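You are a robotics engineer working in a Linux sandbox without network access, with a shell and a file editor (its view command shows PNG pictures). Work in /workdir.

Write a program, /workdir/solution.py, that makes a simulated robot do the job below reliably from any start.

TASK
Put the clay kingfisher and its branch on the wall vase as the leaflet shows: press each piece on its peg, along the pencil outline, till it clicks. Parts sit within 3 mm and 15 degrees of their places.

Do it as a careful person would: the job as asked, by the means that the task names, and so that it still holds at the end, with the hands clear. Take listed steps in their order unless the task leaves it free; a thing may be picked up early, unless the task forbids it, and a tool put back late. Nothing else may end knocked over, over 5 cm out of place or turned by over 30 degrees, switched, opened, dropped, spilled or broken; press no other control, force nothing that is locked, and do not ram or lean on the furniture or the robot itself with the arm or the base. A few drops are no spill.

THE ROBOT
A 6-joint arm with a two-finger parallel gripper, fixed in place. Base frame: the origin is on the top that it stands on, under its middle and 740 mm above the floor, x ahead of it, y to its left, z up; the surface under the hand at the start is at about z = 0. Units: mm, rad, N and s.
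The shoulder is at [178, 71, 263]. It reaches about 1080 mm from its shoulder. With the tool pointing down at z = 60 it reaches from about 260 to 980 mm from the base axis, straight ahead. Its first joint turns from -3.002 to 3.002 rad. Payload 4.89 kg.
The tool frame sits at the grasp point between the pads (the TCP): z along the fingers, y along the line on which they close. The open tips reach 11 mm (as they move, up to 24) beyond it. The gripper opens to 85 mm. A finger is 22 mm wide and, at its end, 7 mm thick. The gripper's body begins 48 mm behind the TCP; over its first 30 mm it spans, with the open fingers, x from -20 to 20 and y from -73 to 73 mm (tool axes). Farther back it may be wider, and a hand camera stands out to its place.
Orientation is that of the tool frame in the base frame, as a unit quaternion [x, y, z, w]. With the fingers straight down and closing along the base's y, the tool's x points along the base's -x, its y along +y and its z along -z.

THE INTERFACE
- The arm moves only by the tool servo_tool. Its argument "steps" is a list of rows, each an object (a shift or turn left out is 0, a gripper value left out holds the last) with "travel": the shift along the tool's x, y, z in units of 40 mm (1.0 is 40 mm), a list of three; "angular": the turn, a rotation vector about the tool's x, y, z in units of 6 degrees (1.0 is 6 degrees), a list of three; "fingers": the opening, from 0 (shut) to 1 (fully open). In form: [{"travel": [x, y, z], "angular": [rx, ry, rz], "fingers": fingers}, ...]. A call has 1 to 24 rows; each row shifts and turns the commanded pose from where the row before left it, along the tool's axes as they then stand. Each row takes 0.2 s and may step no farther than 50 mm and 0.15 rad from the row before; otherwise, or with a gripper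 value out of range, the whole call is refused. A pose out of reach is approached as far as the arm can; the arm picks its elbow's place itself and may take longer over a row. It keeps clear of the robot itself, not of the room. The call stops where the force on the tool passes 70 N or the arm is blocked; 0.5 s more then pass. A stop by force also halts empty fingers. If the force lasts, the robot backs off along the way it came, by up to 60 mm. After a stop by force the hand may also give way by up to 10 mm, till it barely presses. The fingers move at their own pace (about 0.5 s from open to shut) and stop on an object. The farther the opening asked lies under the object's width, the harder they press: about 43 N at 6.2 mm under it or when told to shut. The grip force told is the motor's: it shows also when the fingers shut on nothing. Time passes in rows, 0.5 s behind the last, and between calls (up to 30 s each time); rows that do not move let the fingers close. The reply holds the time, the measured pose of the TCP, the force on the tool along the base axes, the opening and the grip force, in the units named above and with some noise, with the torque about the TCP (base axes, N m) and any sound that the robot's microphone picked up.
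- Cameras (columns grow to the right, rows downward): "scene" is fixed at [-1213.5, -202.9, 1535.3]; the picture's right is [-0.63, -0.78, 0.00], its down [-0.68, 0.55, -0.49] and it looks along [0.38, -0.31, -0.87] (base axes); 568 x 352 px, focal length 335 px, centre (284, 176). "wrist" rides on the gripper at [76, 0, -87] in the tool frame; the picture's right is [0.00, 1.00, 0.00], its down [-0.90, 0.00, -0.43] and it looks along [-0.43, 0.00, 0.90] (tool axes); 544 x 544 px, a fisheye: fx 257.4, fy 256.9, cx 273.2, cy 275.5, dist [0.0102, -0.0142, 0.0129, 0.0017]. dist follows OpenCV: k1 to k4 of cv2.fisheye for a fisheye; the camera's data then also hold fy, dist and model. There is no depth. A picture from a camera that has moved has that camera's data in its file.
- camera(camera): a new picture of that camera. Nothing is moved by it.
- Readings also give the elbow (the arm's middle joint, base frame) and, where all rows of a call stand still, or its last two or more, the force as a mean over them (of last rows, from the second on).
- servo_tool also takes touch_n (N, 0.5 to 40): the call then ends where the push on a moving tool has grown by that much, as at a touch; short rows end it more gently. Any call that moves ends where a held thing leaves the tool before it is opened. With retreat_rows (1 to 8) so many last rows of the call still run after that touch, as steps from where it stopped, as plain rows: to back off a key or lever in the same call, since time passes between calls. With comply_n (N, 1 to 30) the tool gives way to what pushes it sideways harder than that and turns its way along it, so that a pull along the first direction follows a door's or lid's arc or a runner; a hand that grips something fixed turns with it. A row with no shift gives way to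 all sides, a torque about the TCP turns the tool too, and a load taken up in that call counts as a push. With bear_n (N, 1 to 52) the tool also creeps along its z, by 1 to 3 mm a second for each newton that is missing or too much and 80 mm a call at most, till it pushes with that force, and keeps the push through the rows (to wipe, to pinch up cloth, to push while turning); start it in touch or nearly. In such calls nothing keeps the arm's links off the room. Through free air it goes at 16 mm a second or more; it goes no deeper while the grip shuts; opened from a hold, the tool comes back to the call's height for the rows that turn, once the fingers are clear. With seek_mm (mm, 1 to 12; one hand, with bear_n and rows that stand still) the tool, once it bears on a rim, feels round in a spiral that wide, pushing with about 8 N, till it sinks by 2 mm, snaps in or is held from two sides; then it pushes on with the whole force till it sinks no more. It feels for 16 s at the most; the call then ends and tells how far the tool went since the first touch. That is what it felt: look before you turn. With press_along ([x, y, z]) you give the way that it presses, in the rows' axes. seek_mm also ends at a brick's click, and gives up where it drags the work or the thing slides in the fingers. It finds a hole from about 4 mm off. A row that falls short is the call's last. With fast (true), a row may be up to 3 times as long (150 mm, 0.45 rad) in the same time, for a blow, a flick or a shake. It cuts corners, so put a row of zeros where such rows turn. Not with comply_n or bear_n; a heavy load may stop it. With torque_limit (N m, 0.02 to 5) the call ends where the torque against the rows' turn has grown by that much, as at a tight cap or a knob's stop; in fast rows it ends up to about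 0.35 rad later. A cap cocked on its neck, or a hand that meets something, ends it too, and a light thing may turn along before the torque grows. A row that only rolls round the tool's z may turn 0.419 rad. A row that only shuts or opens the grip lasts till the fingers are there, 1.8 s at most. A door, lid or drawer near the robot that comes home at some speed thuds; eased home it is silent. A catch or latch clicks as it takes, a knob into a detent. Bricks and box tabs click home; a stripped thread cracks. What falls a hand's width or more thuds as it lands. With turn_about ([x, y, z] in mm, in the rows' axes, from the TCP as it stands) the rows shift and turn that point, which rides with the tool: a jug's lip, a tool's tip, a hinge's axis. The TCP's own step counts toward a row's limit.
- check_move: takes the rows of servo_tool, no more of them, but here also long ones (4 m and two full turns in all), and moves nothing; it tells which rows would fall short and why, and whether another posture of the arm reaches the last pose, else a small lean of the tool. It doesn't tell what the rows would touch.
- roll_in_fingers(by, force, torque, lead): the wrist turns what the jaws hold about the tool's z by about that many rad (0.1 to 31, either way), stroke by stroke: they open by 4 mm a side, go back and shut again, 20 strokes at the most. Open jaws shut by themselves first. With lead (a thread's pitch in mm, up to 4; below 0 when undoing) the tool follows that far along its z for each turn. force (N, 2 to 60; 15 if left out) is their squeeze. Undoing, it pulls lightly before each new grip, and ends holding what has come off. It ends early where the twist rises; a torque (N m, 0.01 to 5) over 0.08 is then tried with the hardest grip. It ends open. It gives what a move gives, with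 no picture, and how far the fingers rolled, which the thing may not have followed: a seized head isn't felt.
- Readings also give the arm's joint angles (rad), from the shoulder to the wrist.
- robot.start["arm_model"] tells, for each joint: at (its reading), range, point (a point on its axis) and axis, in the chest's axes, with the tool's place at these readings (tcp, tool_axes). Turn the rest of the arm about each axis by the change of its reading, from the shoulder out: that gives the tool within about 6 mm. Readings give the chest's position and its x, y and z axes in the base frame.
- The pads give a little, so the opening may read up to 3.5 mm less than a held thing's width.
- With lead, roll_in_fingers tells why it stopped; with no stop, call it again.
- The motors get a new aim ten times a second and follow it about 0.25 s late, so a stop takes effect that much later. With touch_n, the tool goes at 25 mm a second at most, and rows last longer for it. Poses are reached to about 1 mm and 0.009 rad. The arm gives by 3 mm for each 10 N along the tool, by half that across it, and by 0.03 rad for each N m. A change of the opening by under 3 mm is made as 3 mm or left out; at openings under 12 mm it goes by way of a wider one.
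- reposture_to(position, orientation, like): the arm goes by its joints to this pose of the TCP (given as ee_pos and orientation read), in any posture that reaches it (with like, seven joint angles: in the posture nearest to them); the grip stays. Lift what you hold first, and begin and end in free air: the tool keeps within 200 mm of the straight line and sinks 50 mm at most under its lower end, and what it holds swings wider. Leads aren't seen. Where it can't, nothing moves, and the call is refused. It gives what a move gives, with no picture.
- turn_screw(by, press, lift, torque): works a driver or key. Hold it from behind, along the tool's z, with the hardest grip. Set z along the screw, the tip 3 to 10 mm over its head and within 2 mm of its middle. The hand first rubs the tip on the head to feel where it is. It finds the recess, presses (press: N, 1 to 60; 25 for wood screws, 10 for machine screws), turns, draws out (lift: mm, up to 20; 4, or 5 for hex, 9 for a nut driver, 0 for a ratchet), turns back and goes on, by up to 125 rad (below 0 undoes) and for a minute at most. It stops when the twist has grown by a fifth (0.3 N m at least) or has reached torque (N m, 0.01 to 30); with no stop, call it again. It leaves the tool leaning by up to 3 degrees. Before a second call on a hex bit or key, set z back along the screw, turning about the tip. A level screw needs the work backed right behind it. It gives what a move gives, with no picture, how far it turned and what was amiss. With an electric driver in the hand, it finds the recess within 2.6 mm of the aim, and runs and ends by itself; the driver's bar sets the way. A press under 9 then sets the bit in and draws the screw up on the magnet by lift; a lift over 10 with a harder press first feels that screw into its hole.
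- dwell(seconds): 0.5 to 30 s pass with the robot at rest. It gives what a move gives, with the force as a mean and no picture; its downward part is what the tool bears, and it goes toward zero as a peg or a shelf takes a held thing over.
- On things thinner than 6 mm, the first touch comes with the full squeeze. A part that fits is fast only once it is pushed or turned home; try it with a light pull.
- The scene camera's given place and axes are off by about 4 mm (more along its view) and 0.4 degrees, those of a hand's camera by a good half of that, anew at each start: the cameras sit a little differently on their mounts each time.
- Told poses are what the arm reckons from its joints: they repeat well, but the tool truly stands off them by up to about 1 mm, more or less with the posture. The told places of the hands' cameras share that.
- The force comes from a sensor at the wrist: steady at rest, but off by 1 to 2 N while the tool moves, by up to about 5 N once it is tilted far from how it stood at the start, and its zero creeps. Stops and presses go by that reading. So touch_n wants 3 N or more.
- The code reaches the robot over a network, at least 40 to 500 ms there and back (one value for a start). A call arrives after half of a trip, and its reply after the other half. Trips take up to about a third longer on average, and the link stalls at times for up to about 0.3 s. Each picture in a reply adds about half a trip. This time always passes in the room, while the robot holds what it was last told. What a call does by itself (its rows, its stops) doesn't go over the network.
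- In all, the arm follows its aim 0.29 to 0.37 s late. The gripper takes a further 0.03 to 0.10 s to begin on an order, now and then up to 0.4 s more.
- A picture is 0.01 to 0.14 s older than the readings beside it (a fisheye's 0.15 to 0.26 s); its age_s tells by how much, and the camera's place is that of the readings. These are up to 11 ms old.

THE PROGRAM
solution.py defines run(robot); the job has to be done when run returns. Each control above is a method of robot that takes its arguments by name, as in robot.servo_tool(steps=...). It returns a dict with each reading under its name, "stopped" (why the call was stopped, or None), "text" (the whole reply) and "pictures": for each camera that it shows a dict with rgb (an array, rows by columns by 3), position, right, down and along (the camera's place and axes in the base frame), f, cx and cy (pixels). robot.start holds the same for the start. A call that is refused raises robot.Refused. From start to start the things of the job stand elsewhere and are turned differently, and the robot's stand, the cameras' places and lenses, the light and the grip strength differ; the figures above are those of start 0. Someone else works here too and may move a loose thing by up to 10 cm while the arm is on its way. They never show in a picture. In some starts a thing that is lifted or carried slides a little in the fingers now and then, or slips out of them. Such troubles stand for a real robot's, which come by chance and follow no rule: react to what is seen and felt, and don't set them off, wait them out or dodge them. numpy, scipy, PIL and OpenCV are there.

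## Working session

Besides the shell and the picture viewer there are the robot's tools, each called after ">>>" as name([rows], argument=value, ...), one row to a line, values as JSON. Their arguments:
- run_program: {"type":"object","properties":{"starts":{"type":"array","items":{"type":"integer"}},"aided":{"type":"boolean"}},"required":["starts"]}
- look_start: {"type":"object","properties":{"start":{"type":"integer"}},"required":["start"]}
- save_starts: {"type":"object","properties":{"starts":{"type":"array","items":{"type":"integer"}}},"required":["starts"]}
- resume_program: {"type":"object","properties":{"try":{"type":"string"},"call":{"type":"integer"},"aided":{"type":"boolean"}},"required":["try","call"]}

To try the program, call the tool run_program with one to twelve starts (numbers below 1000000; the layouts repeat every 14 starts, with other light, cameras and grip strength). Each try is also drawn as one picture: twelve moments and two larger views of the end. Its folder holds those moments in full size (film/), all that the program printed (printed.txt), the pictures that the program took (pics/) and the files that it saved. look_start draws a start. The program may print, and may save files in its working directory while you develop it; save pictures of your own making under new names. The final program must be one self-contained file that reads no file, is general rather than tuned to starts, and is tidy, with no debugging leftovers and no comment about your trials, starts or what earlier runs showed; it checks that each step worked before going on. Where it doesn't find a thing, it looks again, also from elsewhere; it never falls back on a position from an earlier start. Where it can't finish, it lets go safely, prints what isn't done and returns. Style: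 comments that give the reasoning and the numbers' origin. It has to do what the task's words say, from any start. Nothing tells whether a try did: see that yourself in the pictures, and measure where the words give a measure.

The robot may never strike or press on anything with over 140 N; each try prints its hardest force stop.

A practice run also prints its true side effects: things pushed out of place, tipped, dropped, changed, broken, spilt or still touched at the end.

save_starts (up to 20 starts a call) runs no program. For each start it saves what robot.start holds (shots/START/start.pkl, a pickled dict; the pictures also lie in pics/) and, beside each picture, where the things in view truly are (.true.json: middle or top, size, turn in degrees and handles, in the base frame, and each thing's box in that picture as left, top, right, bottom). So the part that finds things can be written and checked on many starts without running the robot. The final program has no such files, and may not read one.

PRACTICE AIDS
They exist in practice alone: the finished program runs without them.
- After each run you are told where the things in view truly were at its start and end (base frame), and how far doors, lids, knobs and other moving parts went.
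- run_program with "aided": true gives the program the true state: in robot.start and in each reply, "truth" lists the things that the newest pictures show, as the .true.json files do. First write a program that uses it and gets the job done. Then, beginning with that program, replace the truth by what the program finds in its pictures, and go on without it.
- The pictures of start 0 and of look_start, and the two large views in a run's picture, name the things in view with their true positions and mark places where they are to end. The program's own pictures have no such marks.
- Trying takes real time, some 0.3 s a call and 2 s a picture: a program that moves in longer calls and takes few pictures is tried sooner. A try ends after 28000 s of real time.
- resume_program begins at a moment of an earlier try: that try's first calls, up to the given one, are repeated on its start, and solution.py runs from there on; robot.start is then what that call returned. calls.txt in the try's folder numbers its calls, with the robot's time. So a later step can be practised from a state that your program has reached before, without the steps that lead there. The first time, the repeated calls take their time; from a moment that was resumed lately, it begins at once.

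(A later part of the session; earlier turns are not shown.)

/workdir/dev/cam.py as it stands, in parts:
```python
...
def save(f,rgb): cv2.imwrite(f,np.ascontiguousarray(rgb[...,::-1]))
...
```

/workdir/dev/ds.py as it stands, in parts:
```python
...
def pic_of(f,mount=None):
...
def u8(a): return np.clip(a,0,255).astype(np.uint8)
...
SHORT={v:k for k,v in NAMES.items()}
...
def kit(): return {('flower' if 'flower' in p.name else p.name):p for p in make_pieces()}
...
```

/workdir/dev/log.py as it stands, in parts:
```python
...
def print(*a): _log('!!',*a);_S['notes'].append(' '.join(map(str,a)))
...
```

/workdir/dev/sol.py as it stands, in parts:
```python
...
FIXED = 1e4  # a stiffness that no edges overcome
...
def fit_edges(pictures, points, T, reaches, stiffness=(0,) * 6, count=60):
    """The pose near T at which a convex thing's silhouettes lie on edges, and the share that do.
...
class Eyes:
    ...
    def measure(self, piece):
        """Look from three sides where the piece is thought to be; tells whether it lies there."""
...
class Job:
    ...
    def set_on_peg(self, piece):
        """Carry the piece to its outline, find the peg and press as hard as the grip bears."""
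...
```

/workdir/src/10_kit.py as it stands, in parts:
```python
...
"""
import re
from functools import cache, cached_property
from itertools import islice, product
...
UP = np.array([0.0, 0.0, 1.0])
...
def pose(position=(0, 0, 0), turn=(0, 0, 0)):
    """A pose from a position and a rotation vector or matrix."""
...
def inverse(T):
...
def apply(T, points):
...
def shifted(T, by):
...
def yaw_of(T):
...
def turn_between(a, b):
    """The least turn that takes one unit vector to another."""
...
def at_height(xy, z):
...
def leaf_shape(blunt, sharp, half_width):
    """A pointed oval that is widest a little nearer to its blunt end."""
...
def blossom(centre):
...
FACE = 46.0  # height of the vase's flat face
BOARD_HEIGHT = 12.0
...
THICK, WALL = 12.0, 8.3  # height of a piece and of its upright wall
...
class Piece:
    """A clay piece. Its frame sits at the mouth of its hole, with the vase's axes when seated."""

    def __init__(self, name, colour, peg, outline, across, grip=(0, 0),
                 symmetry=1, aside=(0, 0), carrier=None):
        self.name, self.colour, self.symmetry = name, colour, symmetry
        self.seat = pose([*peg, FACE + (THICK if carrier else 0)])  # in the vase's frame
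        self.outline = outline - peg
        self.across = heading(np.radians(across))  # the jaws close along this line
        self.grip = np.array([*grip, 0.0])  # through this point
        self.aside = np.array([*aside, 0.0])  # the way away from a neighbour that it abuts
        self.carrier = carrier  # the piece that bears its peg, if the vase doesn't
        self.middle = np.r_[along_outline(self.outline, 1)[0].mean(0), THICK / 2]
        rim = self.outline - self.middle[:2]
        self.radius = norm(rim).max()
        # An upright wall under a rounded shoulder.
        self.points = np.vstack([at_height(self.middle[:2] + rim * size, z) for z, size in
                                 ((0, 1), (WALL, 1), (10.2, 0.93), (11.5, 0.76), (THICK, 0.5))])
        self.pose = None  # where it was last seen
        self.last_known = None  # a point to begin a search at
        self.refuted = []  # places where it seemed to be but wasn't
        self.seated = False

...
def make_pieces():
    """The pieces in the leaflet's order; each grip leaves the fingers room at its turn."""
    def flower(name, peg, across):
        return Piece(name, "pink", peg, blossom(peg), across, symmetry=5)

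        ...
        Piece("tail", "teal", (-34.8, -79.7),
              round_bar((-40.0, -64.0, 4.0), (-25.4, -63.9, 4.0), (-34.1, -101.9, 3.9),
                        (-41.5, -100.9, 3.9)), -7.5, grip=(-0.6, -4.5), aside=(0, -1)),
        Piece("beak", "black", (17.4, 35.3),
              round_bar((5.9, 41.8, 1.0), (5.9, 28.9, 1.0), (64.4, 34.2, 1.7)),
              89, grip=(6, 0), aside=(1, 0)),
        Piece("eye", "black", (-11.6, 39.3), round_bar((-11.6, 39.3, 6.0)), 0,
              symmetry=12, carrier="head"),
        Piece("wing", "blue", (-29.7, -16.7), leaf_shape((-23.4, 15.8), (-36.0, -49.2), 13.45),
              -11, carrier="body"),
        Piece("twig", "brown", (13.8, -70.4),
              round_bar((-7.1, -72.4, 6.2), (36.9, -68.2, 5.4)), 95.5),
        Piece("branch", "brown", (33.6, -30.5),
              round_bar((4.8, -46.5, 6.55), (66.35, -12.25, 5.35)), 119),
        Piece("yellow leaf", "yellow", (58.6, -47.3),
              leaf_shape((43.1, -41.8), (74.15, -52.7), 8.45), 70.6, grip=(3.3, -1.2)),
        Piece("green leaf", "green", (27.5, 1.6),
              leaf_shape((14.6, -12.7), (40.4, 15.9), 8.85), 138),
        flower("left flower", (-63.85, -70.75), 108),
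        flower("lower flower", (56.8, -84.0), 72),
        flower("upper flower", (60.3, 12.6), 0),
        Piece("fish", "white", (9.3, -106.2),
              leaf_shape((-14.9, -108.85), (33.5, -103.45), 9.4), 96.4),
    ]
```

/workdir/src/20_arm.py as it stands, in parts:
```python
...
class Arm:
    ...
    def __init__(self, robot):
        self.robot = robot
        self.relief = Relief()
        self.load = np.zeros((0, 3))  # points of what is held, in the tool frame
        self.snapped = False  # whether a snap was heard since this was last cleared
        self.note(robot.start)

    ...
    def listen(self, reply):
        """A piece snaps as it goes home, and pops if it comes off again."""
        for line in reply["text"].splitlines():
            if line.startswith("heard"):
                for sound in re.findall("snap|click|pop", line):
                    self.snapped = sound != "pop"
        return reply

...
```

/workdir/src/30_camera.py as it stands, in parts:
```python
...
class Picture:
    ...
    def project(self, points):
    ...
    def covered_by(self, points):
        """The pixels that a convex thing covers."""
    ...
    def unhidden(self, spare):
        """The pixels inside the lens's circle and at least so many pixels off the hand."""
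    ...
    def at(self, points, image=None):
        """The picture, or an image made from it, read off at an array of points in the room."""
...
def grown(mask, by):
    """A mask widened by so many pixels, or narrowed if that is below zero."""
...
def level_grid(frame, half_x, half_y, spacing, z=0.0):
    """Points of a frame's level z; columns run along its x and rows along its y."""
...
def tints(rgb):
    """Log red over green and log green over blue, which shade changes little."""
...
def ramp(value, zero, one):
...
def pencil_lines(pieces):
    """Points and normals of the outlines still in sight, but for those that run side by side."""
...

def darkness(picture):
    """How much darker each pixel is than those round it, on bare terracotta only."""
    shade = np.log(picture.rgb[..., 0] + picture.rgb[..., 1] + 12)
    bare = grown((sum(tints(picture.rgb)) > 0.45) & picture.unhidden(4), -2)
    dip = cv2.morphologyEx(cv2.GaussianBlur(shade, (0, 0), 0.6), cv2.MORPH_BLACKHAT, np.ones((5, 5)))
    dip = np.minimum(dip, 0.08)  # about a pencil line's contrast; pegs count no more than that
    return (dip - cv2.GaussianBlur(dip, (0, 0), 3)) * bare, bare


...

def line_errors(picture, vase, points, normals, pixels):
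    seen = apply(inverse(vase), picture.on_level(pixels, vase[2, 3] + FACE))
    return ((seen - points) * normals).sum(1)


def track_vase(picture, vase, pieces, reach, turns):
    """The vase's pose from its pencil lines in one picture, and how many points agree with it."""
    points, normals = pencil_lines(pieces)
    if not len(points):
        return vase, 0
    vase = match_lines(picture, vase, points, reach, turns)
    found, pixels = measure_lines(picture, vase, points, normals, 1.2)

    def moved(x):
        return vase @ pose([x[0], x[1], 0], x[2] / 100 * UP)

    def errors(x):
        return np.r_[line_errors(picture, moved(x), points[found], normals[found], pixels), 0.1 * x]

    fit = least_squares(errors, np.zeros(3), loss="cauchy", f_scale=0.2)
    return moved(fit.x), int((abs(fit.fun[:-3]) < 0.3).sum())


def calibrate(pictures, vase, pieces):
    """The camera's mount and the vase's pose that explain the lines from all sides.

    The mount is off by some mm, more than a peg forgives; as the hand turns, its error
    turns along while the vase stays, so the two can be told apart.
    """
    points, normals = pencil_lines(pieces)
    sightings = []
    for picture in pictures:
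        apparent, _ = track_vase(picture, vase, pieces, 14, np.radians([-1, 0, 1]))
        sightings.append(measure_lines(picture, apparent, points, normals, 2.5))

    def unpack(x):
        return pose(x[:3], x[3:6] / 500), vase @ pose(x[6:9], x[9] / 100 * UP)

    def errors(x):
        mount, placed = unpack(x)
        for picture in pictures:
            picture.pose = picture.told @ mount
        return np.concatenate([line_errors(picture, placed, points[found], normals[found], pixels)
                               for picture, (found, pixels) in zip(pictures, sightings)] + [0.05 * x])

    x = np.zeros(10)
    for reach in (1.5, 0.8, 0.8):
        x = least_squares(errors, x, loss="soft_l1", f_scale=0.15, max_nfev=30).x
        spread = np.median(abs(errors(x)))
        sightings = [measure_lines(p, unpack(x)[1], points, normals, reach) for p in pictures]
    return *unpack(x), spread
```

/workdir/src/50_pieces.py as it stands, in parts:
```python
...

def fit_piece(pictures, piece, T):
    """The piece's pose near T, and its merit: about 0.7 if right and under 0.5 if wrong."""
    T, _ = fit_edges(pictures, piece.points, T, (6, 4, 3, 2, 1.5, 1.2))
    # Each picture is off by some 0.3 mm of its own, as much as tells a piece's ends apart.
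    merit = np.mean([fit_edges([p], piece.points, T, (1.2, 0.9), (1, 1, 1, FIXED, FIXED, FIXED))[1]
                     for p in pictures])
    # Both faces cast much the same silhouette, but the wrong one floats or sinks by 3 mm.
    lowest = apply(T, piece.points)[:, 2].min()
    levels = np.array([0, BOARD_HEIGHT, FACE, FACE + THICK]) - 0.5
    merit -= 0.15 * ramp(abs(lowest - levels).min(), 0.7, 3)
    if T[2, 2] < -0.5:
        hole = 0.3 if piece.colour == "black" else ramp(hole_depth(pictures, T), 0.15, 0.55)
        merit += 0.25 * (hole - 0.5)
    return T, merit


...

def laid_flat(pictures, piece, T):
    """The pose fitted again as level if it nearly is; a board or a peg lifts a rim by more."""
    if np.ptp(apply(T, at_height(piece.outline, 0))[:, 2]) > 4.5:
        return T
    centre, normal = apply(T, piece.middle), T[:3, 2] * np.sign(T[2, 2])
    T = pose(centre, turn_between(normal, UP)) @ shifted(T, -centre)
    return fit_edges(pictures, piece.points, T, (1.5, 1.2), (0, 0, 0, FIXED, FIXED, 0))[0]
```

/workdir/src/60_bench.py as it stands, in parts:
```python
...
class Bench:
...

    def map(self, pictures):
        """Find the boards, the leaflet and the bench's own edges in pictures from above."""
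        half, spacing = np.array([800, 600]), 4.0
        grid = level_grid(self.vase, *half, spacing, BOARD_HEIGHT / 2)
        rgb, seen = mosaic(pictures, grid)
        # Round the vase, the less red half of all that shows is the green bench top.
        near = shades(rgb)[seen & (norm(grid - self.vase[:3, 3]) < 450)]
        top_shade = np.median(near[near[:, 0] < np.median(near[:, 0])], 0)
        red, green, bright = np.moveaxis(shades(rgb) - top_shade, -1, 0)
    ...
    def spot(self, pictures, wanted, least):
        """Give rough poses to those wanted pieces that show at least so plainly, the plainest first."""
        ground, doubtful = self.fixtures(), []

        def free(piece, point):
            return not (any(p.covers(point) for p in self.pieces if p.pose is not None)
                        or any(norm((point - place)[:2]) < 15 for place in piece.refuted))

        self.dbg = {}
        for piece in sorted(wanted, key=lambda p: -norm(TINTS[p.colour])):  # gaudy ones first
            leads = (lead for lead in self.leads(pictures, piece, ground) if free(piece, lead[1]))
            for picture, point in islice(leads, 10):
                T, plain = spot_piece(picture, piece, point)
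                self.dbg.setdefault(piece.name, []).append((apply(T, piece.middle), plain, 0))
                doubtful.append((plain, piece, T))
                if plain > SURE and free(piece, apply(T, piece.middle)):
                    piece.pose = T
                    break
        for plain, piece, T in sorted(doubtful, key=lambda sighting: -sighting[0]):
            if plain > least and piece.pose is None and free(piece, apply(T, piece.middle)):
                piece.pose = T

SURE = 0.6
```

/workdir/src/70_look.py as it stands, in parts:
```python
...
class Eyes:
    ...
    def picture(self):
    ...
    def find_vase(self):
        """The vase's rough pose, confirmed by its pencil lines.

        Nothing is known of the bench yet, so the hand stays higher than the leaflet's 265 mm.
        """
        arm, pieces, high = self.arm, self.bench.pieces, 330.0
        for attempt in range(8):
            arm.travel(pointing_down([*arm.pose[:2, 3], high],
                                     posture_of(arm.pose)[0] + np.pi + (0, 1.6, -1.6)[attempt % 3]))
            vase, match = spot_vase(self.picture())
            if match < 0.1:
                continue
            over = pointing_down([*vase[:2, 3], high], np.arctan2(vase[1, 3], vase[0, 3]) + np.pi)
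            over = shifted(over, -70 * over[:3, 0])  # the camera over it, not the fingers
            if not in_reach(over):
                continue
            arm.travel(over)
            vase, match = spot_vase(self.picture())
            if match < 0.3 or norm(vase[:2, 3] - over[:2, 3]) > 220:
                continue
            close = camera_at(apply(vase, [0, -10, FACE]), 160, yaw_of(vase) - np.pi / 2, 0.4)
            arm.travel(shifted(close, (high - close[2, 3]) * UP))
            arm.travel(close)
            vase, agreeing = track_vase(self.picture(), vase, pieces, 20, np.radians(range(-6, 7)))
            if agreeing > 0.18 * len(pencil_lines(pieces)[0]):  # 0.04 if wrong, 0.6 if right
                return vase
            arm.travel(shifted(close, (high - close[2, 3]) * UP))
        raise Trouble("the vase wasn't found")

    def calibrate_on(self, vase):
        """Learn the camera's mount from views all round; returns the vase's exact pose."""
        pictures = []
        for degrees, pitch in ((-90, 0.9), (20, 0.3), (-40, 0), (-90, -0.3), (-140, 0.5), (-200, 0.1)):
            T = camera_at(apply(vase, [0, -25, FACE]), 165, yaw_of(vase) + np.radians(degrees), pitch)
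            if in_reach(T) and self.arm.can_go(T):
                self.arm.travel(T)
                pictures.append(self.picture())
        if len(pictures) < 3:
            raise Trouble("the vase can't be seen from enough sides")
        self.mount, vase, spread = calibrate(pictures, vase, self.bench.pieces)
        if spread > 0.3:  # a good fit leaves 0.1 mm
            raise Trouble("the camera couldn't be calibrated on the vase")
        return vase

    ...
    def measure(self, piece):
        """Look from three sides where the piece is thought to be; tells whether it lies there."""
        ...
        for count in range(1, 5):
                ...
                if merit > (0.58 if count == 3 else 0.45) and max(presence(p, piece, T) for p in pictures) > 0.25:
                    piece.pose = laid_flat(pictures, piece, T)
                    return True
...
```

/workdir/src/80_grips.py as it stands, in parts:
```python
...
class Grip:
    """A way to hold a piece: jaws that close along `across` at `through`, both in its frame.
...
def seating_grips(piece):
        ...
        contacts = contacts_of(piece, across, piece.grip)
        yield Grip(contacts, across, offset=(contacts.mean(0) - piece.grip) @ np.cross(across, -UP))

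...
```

```bash
cd /workdir && L=runs/012_start10/log.txt; n=$(grep -n 'set_on_peg wing' $L | cut -d: -f1); sed -n "$n,$((n+20))p" $L | cut -c1-230; echo ....; n=$(grep -n 'set_on_peg upper' $L | head -1| cut -d: -f1); sed -n "$n,$((n+18))p" $L | cut -c1-230;  echo ....; n=$(grep -n 'set_on_peg upper' $L | tail -1| cut -d: -f1); sed -n "$n,$((n+42))p" $L | cut -c1-230
```

```text
set_on_peg wing
      652.2 18  [ 539.7 -311.8  100.3] F [-0.  0.  0.] gap 27.3  
    pic 84
      653.8 3  [ 539.8 -311.7   97.3] F [-0.  0.  0.] gap 27.3  
      655.6 5 {'touch_n': 6} [ 538.9 -311.1   91.1] F [-0.  0. -0.] gap 27.3  
      656.9 3  [ 539.8 -311.8   91. ] F [-0.  0.  0.] gap 27.3  
      658.3 3  [ 539.6 -311.7   89.9] F [-0.  0.  0.] gap 27.3  
      659.6 3  [ 539.  -311.1   90.6] F [-1. -0. -0.] gap 27.3  
      661.0 3  [ 539.6 -311.7   90.6] F [-0.  0. -0.] gap 27.3  
  hover [ 0.3 -0.1  7.2] [ 0.  0. -0.] False
  inhand [-0.3 -0.9 -0. ] [0. 0. 0.] 0.9 vase [ 0.1 -0.6  0. ] [ 0.  0. -0.] 436
      662.6 7 {'touch_n': 4} [ 539.7 -311.1   87.4] F [-1. -0.  1.] gap 27.3  stopped in row 5: the force on the tool changed by as much as was aske
  touch [-0.   0.4  4. ] [0. 0. 0.] False
      667.3 6 {'bear_n': 20, 'seek_mm': 4} [ 536.8 -312.9   82.5] F [ 0. -0.  2.] gap 27.3 ['the tool went since the first touch: [-2.7, -1.5, -4.9]', 'heard: snap'] stopped in row 6: it sank and bears again, or is held from two s
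  seek [-0.9 -2.9 -0.9] [0. 0. 0.] True
      668.5 2  [ 536.8 -312.9   82.5] F [0. 0. 0.] gap 31.2  
      670.4 6  [ 537.  -312.7  110.2] F [-0.  0.  0.] gap 31.2  
  end False True
mount twig
locate twig
measure twig
....
set_on_peg upper flower
      1122.8 18  [ 624.7 -353.7   89. ] F [-0.  0. -0.] gap 23.7  
    pic 139
      1124.4 3  [ 626.  -352.    85.8] F [-0.  0.  0.] gap 23.7  
      1126.1 5 {'touch_n': 6} [ 625.4 -352.3   78.7] F [-0.  0.  0.] gap 23.7  
  hover [-0.2 -0.4  7.2] [-0.  0.  0.] False
  inhand [ 0.8 -1.  -0. ] [ 0. -0. -0.] 0.78 vase [0.4 0.4 0. ] [ 0.  0. -0.] 87
      1127.7 7 {'touch_n': 4} [ 625.4 -352.4   75.4] F [-1.  1.  1.] gap 23.7  stopped in row 5: the force on the tool changed by as much as was aske
  touch [ 0.1 -0.5  3.9] [-0. -0.  0.] False
      1145.0 6 {'bear_n': 20, 'seek_mm': 4} [ 625.7 -345.5   75.2] F [-2. -4.  8.] gap 24.0 ['the tool went since the first touch: [0.0, 7.0, -0.1]'] 
      1146.6 4  [ 625.9 -345.3   75.3] F [ 2. -5.  3.] gap 24.0  
      1148.1 4  [ 626.  -345.5   75.3] F [ 1. -2.  2.] gap 24.0  
  seek [-5.   5.1  3.8] [ 0.  1. -2.] False
!! upper flower: its hole didn't find the peg
recover upper flower
      1150.1 6  [ 624.9 -344.5   98.5] F [-1.  0. -0.] gap 24.0  
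lay_down upper flower
      1154.6 18  [ 363.2 -411.5   41.5] F [-1.  0.  0.] gap 24.0  
      1156.7 7 {'touch_n': 5} [ 363.3 -410.5   25.7] F [-0.  0. -0.] gap 24.0  
....
set_on_peg upper flower
      1194.0 20  [ 624.7 -352.9   87.5] F [-0. -0.  0.] gap 23.7  
    pic 144
      1195.6 3  [ 623.2 -350.7   85.7] F [-1.  0.  0.] gap 23.7  
      1197.4 5 {'touch_n': 6} [ 623.3 -350.8   78.9] F [-0.  0. -0.] gap 23.7  
      1198.7 3  [ 622.2 -350.4   79. ] F [-1. -0. -0.] gap 23.7  
      1200.1 3  [ 622.9 -351.    78.8] F [-0.  0. -0.] gap 23.7  
  hover [ 0.3 -0.1  7.1] [0. 0. 0.] False
  inhand [ 0.4  0.5 -0.1] [1. 0. 0.] 0.77 vase [-3.1 -0.1  0. ] [0. 0. 1.] 92
      1201.9 7 {'touch_n': 4} [ 623.3 -351.    74.8] F [ 0. -1.  1.] gap 23.7  stopped in row 6: the force on the tool changed by as much as was aske
  touch [ 0.6 -0.   3.1] [-0. -0. -0.] False
      1219.3 6 {'bear_n': 20, 'seek_mm': 4} [ 620.7 -345.    74.5] F [ 5. -6.  8.] gap 23.7 ['the tool went since the first touch: [-2.7, 6.1, -0.3]'] 
      1220.8 4  [ 620.6 -344.6   74.6] F [ 2. -4.  6.] gap 23.7  
      1222.4 4  [ 620.5 -344.7   74.6] F [ 2. -2.  2.] gap 23.7  
  seek [-6.4  2.5  2.9] [-1.  2. -2.] False
      1223.7 2  [ 619.9 -344.4   74.8] F [-0.  0.  3.] gap 27.6  
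      1225.9 7  [ 620.3 -344.4  101. ] F [-0.  0. -1.] gap 27.6  
press_home upper flower
      1227.2 2  [ 620.4 -344.4  101. ] F [-0.  0. -1.] gap 0.0  
      1229.0 5  [ 623.4 -349.9   90.6] F [-1.  0.  0.] gap 0.0  
      1231.2 8 {'touch_n': 4} [ 623.7 -350.    82.6] F [-1.  0.  0.] gap 0.0  stopped in row 8: the force on the tool changed by as much as was aske
  top False False
      1233.2 6 {'bear_n': 36} [ 626.  -351.5   80.8] F [-3.  4. 37.] gap 0.0  
      1234.7 4  [ 625.8 -351.5   81.1] F [ 3. -2. 14.] gap 0.0  
      1236.3 4  [ 625.3 -351.    81.4] F [ 3. -1.  8.] gap 0.0 ['heard: snap'] 
      1237.8 4  [ 625.4 -351.1   81.4] F [ 1. -0.  4.] gap 0.0  
  press36 False True
      1239.8 6  [ 622.2 -349.1  104.9] F [-0.  0. -0.] gap 0.0  
  end False True
mount fish
locate fish
measure fish
      1241.6 2  [ 622.3 -349.   104.8] F [-0.  0. -0.] gap 85.2  
      1245.4 14  [ 471.2 -260.7   90.4] F [-0.  0. -0.] gap 85.2  
      1248.8 13  [314.5 -94.3  81.7] F [-1.  0. -0.] gap 85.2  
    pic 145
      1252.0 9  [ 235.2 -162.3   46.7] F [ 0.  0. -0.] gap 85.2  
    pic 146
      1256.0 14  [334.    6.2  45.9] F [-1.  1. -0.] gap 85.2  
    pic 147
  merit 0.65 [0.47, 0.54, 0.63]
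  located [244.9 -55.2  16.5] tilt 0 yaw 5 ('err', array([ 0.2, -0.3, -1.5]), 0, 5.0)
move_to_better_place fish
```

```bash
cd /workdir && ls runs/012_start10 | grep -v pkl; ls runs/012_start10/film; ls runs/012_start10 | grep -i 'wing\|upper\|fish' | tr '\n' ' '
```

```text
calls.txt
film
film.png
log.txt
pics
printed.txt
solution.py
00_0s.png
01_36s.png
02_101s.png
03_144s.png
04_225s.png
05_310s.png
06_476s.png
07_656s.png
08_809s.png
09_947s.png
10_1171s.png
11_1325s.png
080_wing-measure.pkl 081_wing-measure.pkl 082_wing-measure.pkl 083_wing-measure.pkl 084_wing-set_on_peg.pkl 135_upper-flower-measure.pkl 136_upper-flower-measure.pkl 137_upper-flower-measure.pkl 138_upper-flower-measure.pkl 139_upper-flower-set_on_peg.pkl 140_upper-flower-measure.pkl 141_upper-flower-measure.pkl 142_upper-flower-measure.pkl 143_upper-flower-measure.pkl 144_upper-flower-set_on_peg.pkl 145_fish-measure.pkl 146_fish-measure.pkl 147_fish-measure.pkl 148_fish-measure.pkl 149_fish-measure.pkl 150_fish-measure.pkl 151_fish-measure.pkl 152_fish-measure.pkl 153_fish-measure.pkl 154_fish-measure.pkl 155_fish-measure.pkl 156_fish-measure.pkl 157_fish-measure.pkl 158_fish-measure.pkl 159_fish-measure.pkl 160_fish-measure.pkl 161_fish-measure.pkl 162_fish-measure.pkl # notes (dev only)
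```

```bash
cd /workdir && cat > /tmp/a.py <<'E'
from ds import *
R='/workdir/runs/012_start10/'
ims=[]
for f in ['084_wing-set_on_peg.pkl','139_upper-flower-set_on_peg.pkl','144_upper-flower-set_on_peg.pkl']:
    p=pic_of(R+f); ims.append(cv2.resize(u8(p.rgb[110:450,100:440]),None,fx=1.6,fy=1.6,interpolation=cv2.INTER_CUBIC))
save(np.hstack(ims),'/tmp/a.png')
E
grep -n "def save" -A3 dev/cam.py; grep -n "def tile" -A6 dev/cam.py; dev/py /tmp/a.py
```

```text
22:def save(f,rgb): cv2.imwrite(f,np.ascontiguousarray(rgb[...,::-1]))
23-def tile(ims,n):
24-    h=max(i.shape[0] for i in ims);w=max(i.shape[1] for i in ims)
25-    ims=[cv2.copyMakeBorder(np.ascontiguousarray(i),0,h-i.shape[0],0,w-i.shape[1],0) for i in ims]
23:def tile(ims,n):
24-    h=max(i.shape[0] for i in ims);w=max(i.shape[1] for i in ims)
25-    ims=[cv2.copyMakeBorder(np.ascontiguousarray(i),0,h-i.shape[0],0,w-i.shape[1],0) for i in ims]
26-    ims+=[np.zeros_like(ims[0])]*(-len(ims)%n)
27-    return np.vstack([np.hstack(ims[i:i+n]) for i in range(0,len(ims),n)])
28-def triang(obs):
29-    A=np.zeros((3,3));b=np.zeros(3);L=[]Traceback (most recent call last):
  File "/tmp/a.py", line 6, in <module>
    save(np.hstack(ims),'/tmp/a.png')
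    ~~~~^^^^^^^^^^^^^^^^^^^^^^^^^^^^^
  File "/workdir/dev/cam.py", line 22, in save
    def save(f,rgb): cv2.imwrite(f,np.ascontiguousarray(rgb[...,::-1]))
                                                        ~~~^^^^^^^^^^
TypeError: string indices must be integers, not 'tuple'
```

```bash
cd /workdir && sed -i "s#save(np.hstack(ims),'/tmp/a.png')#save('/tmp/a.png',np.hstack(ims))#" /tmp/a.py && dev/py /tmp/a.py
```

```text
(no output)
```

View /tmp/a.png

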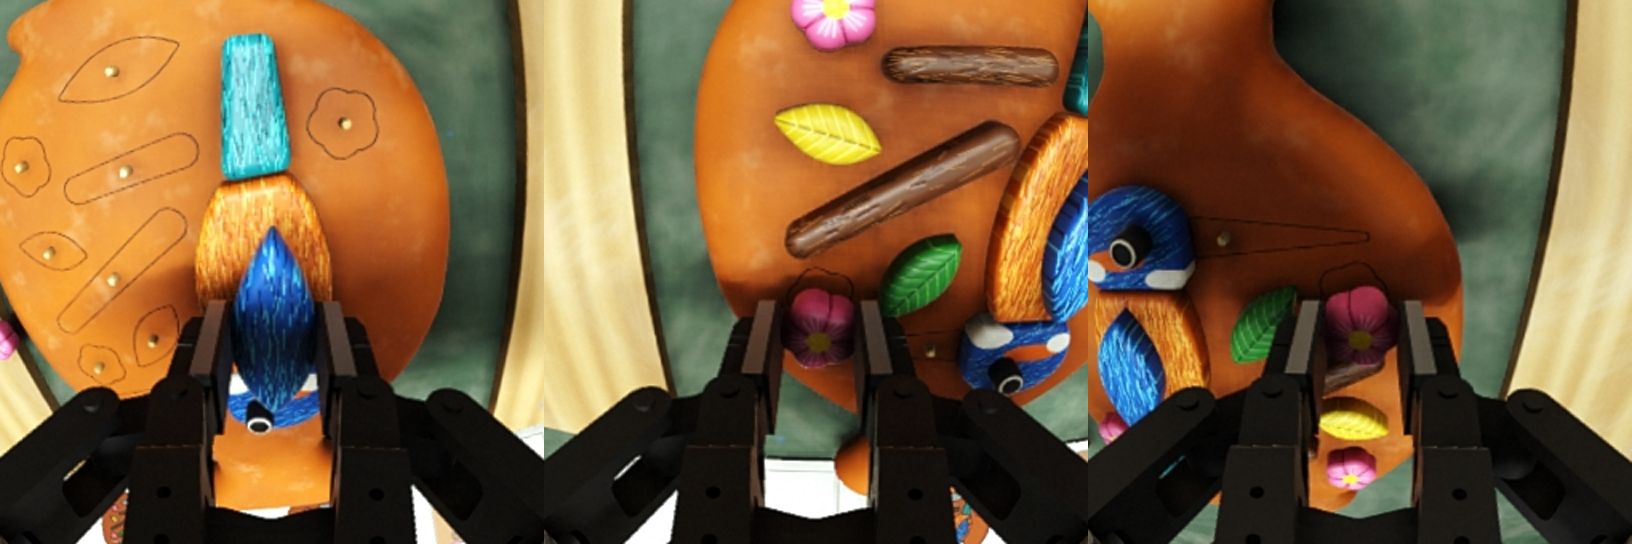

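```bash
cd /workdir && cat > /tmp/a.py <<'E'
from ds import *
R='/workdir/runs/012_start10/'
K=kit()
for f in sorted(glob.glob(R+'*set_on_peg.pkl'))+[R+'145_fish-measure.pkl']:
    p=pic_of(f);v=[t for t in p.truth if 'vase' in t['name']]
    V=p.data['vase']
    print(f[-24:],[(t['centre'],t['yaw']) for t in v],V[:2,3].round(1),round(np.degrees(yaw_of(V)),1),[(SHORT[t['name']],apply(inverse(V),t['centre']).round(1),t['yaw']) for t in p.truth if t['name'].endswith(('wing','eye','body')) and t['centre'][2]>45])
w=K['wing'];print((w.outline.max(0)+w.outline.min(0))/2+w.seat[:2,3])
print([t for t in p.truth if 'vase' in t['name']])
E
dev/py /tmp/a.py | cut -c1-330
```

```text
/024_body-set_on_peg.pkl [([574.0, -319.0, 26.0], -43.0)] [ 572.3 -320.5] -43.3 [('body', array([-24.5, -19.6,  72. ]), -43.0)]
/029_head-set_on_peg.pkl [([574.0, -319.0, 26.0], -43.0)] [ 572.2 -320.4] -43.3 [('body', array([-25.8, -19.6,  54. ]), -43.0)]
/034_tail-set_on_peg.pkl [([574.0, -319.0, 26.0], -43.0)] [ 572.2 -320. ] -43.3 [('body', array([-25.5, -19.9,  54. ]), -43.0)]
0/079_eye-set_on_peg.pkl [([574.0, -319.0, 26.0], -43.0)] [ 572.1 -320.3] -43.4 [('body', array([-25.6, -19.6,  54. ]), -43.0), ('eye', array([-11.2,  39.4,  82. ]), -146.0)]
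/084_wing-set_on_peg.pkl [([574.0, -319.0, 26.0], -43.0)] [ 572.4 -320.1] -43.4 [('body', array([-25.7, -20. ,  54. ]), -43.0), ('wing', array([-29.1, -16.3,  81. ]), -42.0), ('eye', array([-12. ,  39.8,  63. ]), -146.0)]
/099_twig-set_on_peg.pkl [([574.0, -319.0, 26.0], -43.0)] [ 572.1 -320.6] -43.4 [('body', array([-25.8, -19.4,  54. ]), -43.0), ('wing', array([-30.8, -18.6,  63. ]), -42.0), ('eye', array([-12.2,  40.3,  63. ]), -146.0)]
04_branch-set_on_peg.pkl [([573.0, -319.0, 26.0], -43.0)] [ 572.2 -320.3] -43.4 [('body', array([-25.6, -19.7,  54. ]), -43.0), ('wing', array([-30.6, -18.9,  63. ]), -42.0), ('eye', array([-12.,  40.,  63.]), -146.0)]
llow-leaf-set_on_peg.pkl [([573.0, -319.0, 26.0], -43.0)] [ 572.4 -320.4] -43.5 [('body', array([-25.8, -19.9,  54. ]), -43.0), ('wing', array([-30.7, -19. ,  63. ]), -42.0), ('eye', array([-12.2,  39.9,  63. ]), -146.0)]
reen-leaf-set_on_peg.pkl [([573.0, -319.0, 26.0], -43.0)] [ 572.4 -320.5] -43.6 [('body', array([-25.9, -19.8,  54. ]), -43.0), ('wing', array([-30.9, -19. ,  63. ]), -42.0), ('eye', array([-12.4,  40. ,  63. ]), -146.0)]
ft-flower-set_on_peg.pkl [([573.0, -319.0, 26.0], -43.0)] [ 572.4 -320.1] -43.5 [('body', array([-25.6, -20.1,  54. ]), -43.0), ('wing', array([-30.6, -19.2,  63. ]), -42.0)]
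er-flower-set_on_peg.pkl [([573.0, -319.0, 26.0], -43.0)] [ 572.4 -320.1] -43.5 [('body', array([-25.6, -20.1,  54. ]), -43.0), ('wing', array([-30.6, -19.2,  63. ]), -42.0), ('eye', array([-12.1,  39.7,  63. ]), -146.0)]
er-flower-set_on_peg.pkl [([573.0, -319.0, 26.0], -43.0)] [ 572.2 -320.5] -43.6 [('body', array([-25.7, -19.7,  54. ]), -43.0), ('wing', array([-30.6, -18.8,  63. ]), -42.0), ('eye', array([-12.2,  40.1,  63. ]), -146.0)]
er-flower-set_on_peg.pkl [([571.0, -317.0, 26.0], -42.0)] [ 572.7 -320.4] -43.7 [('body', array([-28.9, -20.1,  54. ]), -43.0), ('wing', array([-33.1, -20. ,  63. ]), -41.0), ('eye', array([-15.5,  39.7,  63. ]), -146.0)]
t10/145_fish-measure.pkl [([567.0, -312.0, 26.0], -40.0)] [ 570.4 -318.3] -42.8 [('body', array([-31.7, -19.4,  54. ]), -40.0), ('wing', array([-36.7, -19.9,  63. ]), -39.0)]
[-29.20108837 -16.7       ]
[{'name': 'terracotta wall vase', 'centre': [567.0, -312.0, 26.0], 'size': [216.0, 289.0, 51.0], 'yaw': -40.0, 'tilt': 0, 'foot_top_z': [0.0, 51.0]}]
```

```bash
cd /workdir
python3 - <<'E'
import re
def sub(f,a,b,n=1):
    s=open(f).read(); assert s.count(a)>=1,(f,a); open(f,'w').write(s.replace(a,b) if n==0 else s.replace(a,b,n))
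f='src/10_kit.py'
sub(f,"leaf_shape((-23.4, 15.8), (-36.0, -49.2), 13.45)","leaf_shape((-24.1, 12.9), (-36.7, -52.1), 13.45)")
sub(f,"across, grip=(0, 0),","across, grip=(0, 0, 0),")
sub(f,"self.grip = np.array([*grip, 0.0])  # through this point","self.grip = np.array(grip, float)  # through this point; its z makes the hold shallower")
s=open(f).read();s=re.sub(r"grip=\((-?[\d.]+), (-?[\d.]+)\)",r"grip=(\1, \2, 0)",s);open(f,'w').write(s)
sub(f,'''    def flower(name, peg, across):
        return Piece(name, "pink", peg, blossom(peg), across, symmetry=5)''','''    def flower(name, peg, across, **more):
        return Piece(name, "pink", peg, blossom(peg), across, symmetry=5, **more)''')
sub(f,'''        flower("upper flower", (60.3, 12.6), 0),''','''        # One finger has to stay above the tip of the green leaf.
        flower("upper flower", (60.3, 12.6), 0, grip=(0, 0, 3), aside=(1, 0)),''')
f='src/20_arm.py'
sub(f,"self.snapped = False  # whether a snap was heard since this was last cleared","self.snaps = 0  # how many pieces are home, by ear")
sub(f,'''                for sound in re.findall("snap|click|pop", line):
                    self.snapped = sound != "pop"''','''                self.snaps += line.count("snap") + line.count("click") - line.count("pop")''')
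sub('src/10_kit.py',"import re\n","")
f='src/30_camera.py'
s=open(f).read()
a=s.index("def darkness");b=s.index("def line_errors")
s=s[:a]+'''def bare_clay(picture, things=()):
    """The pixels that show bare terracotta, clear of the hand and of these convex things."""
    bare = (sum(tints(picture.rgb)) > 0.45) & picture.unhidden(4)
    for points in things:
        bare &= ~picture.covered_by(points)
    return grown(bare, -2)


def match_lines(picture, bare, vase, points, reach, turns):
    """The vase's pose within this reach and these turns that best lays its lines on dark pixels."""
    shade = cv2.GaussianBlur(np.log(picture.rgb[..., :2].sum(-1) + 12), (0, 0), 0.6)
    dip = cv2.morphologyEx(shade, cv2.MORPH_BLACKHAT, np.ones((5, 5)))
    dip = np.minimum(dip, 0.08)  # about a pencil line's contrast; pegs count no more than that
    spacing, half = 0.5, 120
    dark = picture.at(level_grid(vase, half + reach, half + reach, spacing, FACE),
                      (dip - cv2.GaussianBlur(dip, (0, 0), 3)) * bare)
    best = (-np.inf, None)
    for yaw in turns:
        drawing = np.zeros((int(2 * half / spacing) + 1,) * 2, np.float32)
        cells = np.rint((apply(pose(turn=yaw * UP), points) + half) / spacing).astype(int)
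        drawing[cells[:, 1], cells[:, 0]] = 1 / len(points)
        _, value, _, cell = cv2.minMaxLoc(cv2.matchTemplate(dark, drawing, cv2.TM_CCORR))
        if value > best[0]:
            best = (value, vase @ pose([*(np.array(cell) * spacing - reach), 0], yaw * UP))
    return best[1]


def measure_lines(picture, bare, vase, points, normals, reach):
    """Which points have a thin dark line within reach across them, and at which pixels."""
    across = np.arange(-reach - 1, reach + 1.01, 0.1)
    tangents = np.cross(UP, normals)
    strips = [apply(vase, (points + a * tangents)[:, None] + across[:, None] * normals[:, None])
              for a in (-0.6, 0, 0.6)]
    shade = np.log(np.mean([picture.at(strip)[..., :2].sum(-1) for strip in strips], 0) + 12)
    shade = ndimage.gaussian_filter1d(shade, 2.5, axis=1)
    dip = (shade[:, :-20] + shade[:, 20:]) / 2 - shade[:, 10:-10]
    index, each = dip.argmax(1), np.arange(len(points))
    depth = np.minimum(shade[each, index], shade[each, index + 20]) - shade[each, index + 10]
    found = ((depth > 0.012) & (index > 0) & (index < dip.shape[1] - 1)
             & (picture.at(strips[1], bare).min(1) > 0.5))
    return found, picture.project(strips[1][each, index + 10])[found]


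'''+s[b:]
a=s.index("def track_vase");b=s.index("def calibrate")
s=s[:a]+'''def track_vase(picture, vase, pieces, reach, degrees, *load):
    """The vase's pose from its pencil lines in one picture, and the share of them that agree."""
    points, normals = pencil_lines(pieces)
    seated = [apply(vase @ piece.seat, piece.points) for piece in pieces if piece.seated]
    bare = bare_clay(picture, [*seated, *load])
    vase = match_lines(picture, bare, vase, points, reach, np.radians(range(-degrees, degrees + 1)))
    found, pixels = measure_lines(picture, bare, vase, points, normals, 1.2)

    def moved(x):
        return vase @ pose([x[0], x[1], 0], x[2] / 100 * UP)

    def errors(x):
        return np.r_[line_errors(picture, moved(x), points[found], normals[found], pixels), 0.3 * x]

    fit = least_squares(errors, np.zeros(3), loss="cauchy", f_scale=0.2)
    in_sight = picture.at(apply(vase, points)[None], bare).sum()
    return moved(fit.x), (abs(fit.fun[:-3]) < 0.3).sum() / max(in_sight, 40)


'''+s[b:]
s=s.replace('''        apparent, _ = track_vase(picture, vase, pieces, 14, np.radians([-1, 0, 1]))
        sightings.append(measure_lines(picture, apparent, points, normals, 2.5))''','''        apparent, _ = track_vase(picture, vase, pieces, 14, 1)
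        sightings.append(measure_lines(picture, bare_clay(picture), apparent, points, normals, 2.5))''')
s=s.replace('''        sightings = [measure_lines(p, unpack(x)[1], points, normals, reach) for p in pictures]''','''        sightings = [measure_lines(p, bare_clay(p), unpack(x)[1], points, normals, reach)
                     for p in pictures]''')
open(f,'w').write(s)
f='src/50_pieces.py'
sub(f,'''    lowest = apply(T, piece.points)[:, 2].min()
    levels = np.array([0, BOARD_HEIGHT, FACE, FACE + THICK]) - 0.5
    merit -= 0.15 * ramp(abs(lowest - levels).min(), 0.7, 3)
''','''    # The right one seems to sink by 0.7 mm, into its own shadow.
    merit -= 0.15 * ramp(abs(height_over_ground(piece, T) + 0.7), 0.7, 3)
''')
sub(f,'''def fit_piece(''','''def height_over_ground(piece, T):
    """Of the piece's lowest point, over the nearest of the levels that it could lie on."""
    lowest = apply(T, piece.points)[:, 2].min()
    return min(lowest - np.array([0, BOARD_HEIGHT, FACE, FACE + THICK]), key=abs)


def fit_piece(''')
s=open(f).read();a=s.index("def laid_flat")
s=s[:a]+'''def at_rest(pictures, piece, T):
    """The pose set on the ground, and level if it nearly is; a board or a peg lifts a rim more."""
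    if np.ptp(apply(T, at_height(piece.outline, 0))[:, 2]) < min(4.5, 0.5 * piece.radius):
        centre, normal = apply(T, piece.middle), T[:3, 2] * np.sign(T[2, 2])
        T = pose(centre, turn_between(normal, UP)) @ shifted(T, -centre)
        T, _ = fit_edges(pictures, piece.points, T, (1.5, 1.2), (0, 0, 0, FIXED, FIXED, 0))
    height = height_over_ground(piece, T)
    return shifted(T, -height * UP) if abs(height) < 3 else T


'''
open(f,'w').write(s)
f='src/70_look.py'
sub(f,"laid_flat(","at_rest(")
sub(f,'''            vase, agreeing = track_vase(self.picture(), vase, pieces, 20, np.radians(range(-6, 7)))
            if agreeing > 0.18 * len(pencil_lines(pieces)[0]):  # 0.04 if wrong, 0.6 if right''','''            vase, agreeing = track_vase(self.picture(), vase, pieces, 20, 6)
            if agreeing > 0.2:  # 0.05 if wrong, 0.6 if right''')
f='src/80_grips.py'
sub(f,'''        yield Grip(contacts, across, offset=(contacts.mean(0) - piece.grip) @ np.cross(across, -UP))''','''        offset = (contacts.mean(0) - piece.grip) @ np.cross(across, -UP)
        yield Grip(contacts, across, offset=offset, depth=2.2 - piece.grip[2])''')
f='src/60_bench.py'
sub(f,"\nSURE = 0.6\n","\n")
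sub(f,"plain > SURE and","plain > 0.6 and")
sub(f,"        self.dbg = {}\n","")
sub(f,"                self.dbg.setdefault(piece.name, []).append((apply(T, piece.middle), plain, 0))\n","")
sub(f,'''    def map(self''','''    def place_vase(self, vase):
        self.vase = vase
        for piece in self.pieces:
            if piece.seated:
                piece.pose = vase @ piece.seat

    def map(self''')
E
cat > /tmp/a.py <<'E'
from ds import *
import time
R='/workdir/runs/012_start10/'
P=make_pieces()
for f in sorted(glob.glob(R+'*set_on_peg.pkl')):
    p=pic_of(f);V=p.data['vase'];pc=[q for q in P if p.tag.startswith(q.name)][0];pc.seated=False
    load=apply(p.data['tool']@p.data['held'],pc.points)
    t=time.time();W,a=track_vase(p,V,P,8,1,load);t=time.time()-t
    D=inverse(V@pc.seat)@W@pc.seat
    print(pc.name,D[:2,3].round(1),round(np.degrees(yaw_of(D)),1),round(a,2),[round(track_vase(p,V@pose(d),P,8,1,load)[1],2) for d in ((20,0,0),(0,20,0),(-30,-20,0))],round(t,2))
    pc.seated=True
E
dev/py /tmp/a.py
```

```text
body [-0.1  0. ] 0.0 0.89 [0.16, 0.1, 0.08] 0.13
head [-0.3  0.2] 0.1 0.88 [0.19, 0.04, 0.02] 0.13
tail [-0.  -0.2] -0.1 0.85 [0.15, 0.14, 0.11] 0.1
eye [0.1 0.4] -0.0 0.93 [0.16, 0.14, 0.1] 0.1
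wing [ 0.1 -0.5] -0.0 0.95 [0.19, 0.16, 0.11] 0.11
twig [-0.2  0.3] -0.0 0.82 [0.16, 0.09, 0.1] 0.11
branch [0.1 0.1] -0.1 0.88 [0.07, 0.06, 0.07] 0.1
yellow leaf [ 0.1 -0.1] -0.0 0.88 [0.13, 0.05, 0.06] 0.11
green leaf [-0.3  0.3] 0.1 0.87 [0.15, 0.03, 0.08] 0.15
left flower [-0.  -0.7] -0.1 0.5 [0.0, 0.0, 0.03] 0.11
lower flower [-0.  -0.5] -0.1 0.9 [0.17, 0.08, 0.07] 0.09
upper flower [0.4 0.3] -0.1 0.88 [0.05, 0.07, 0.04] 0.09
upper flower [-3.3  0.9] 1.0 0.87 [0.26, 0.09, 0.04] 0.09
```

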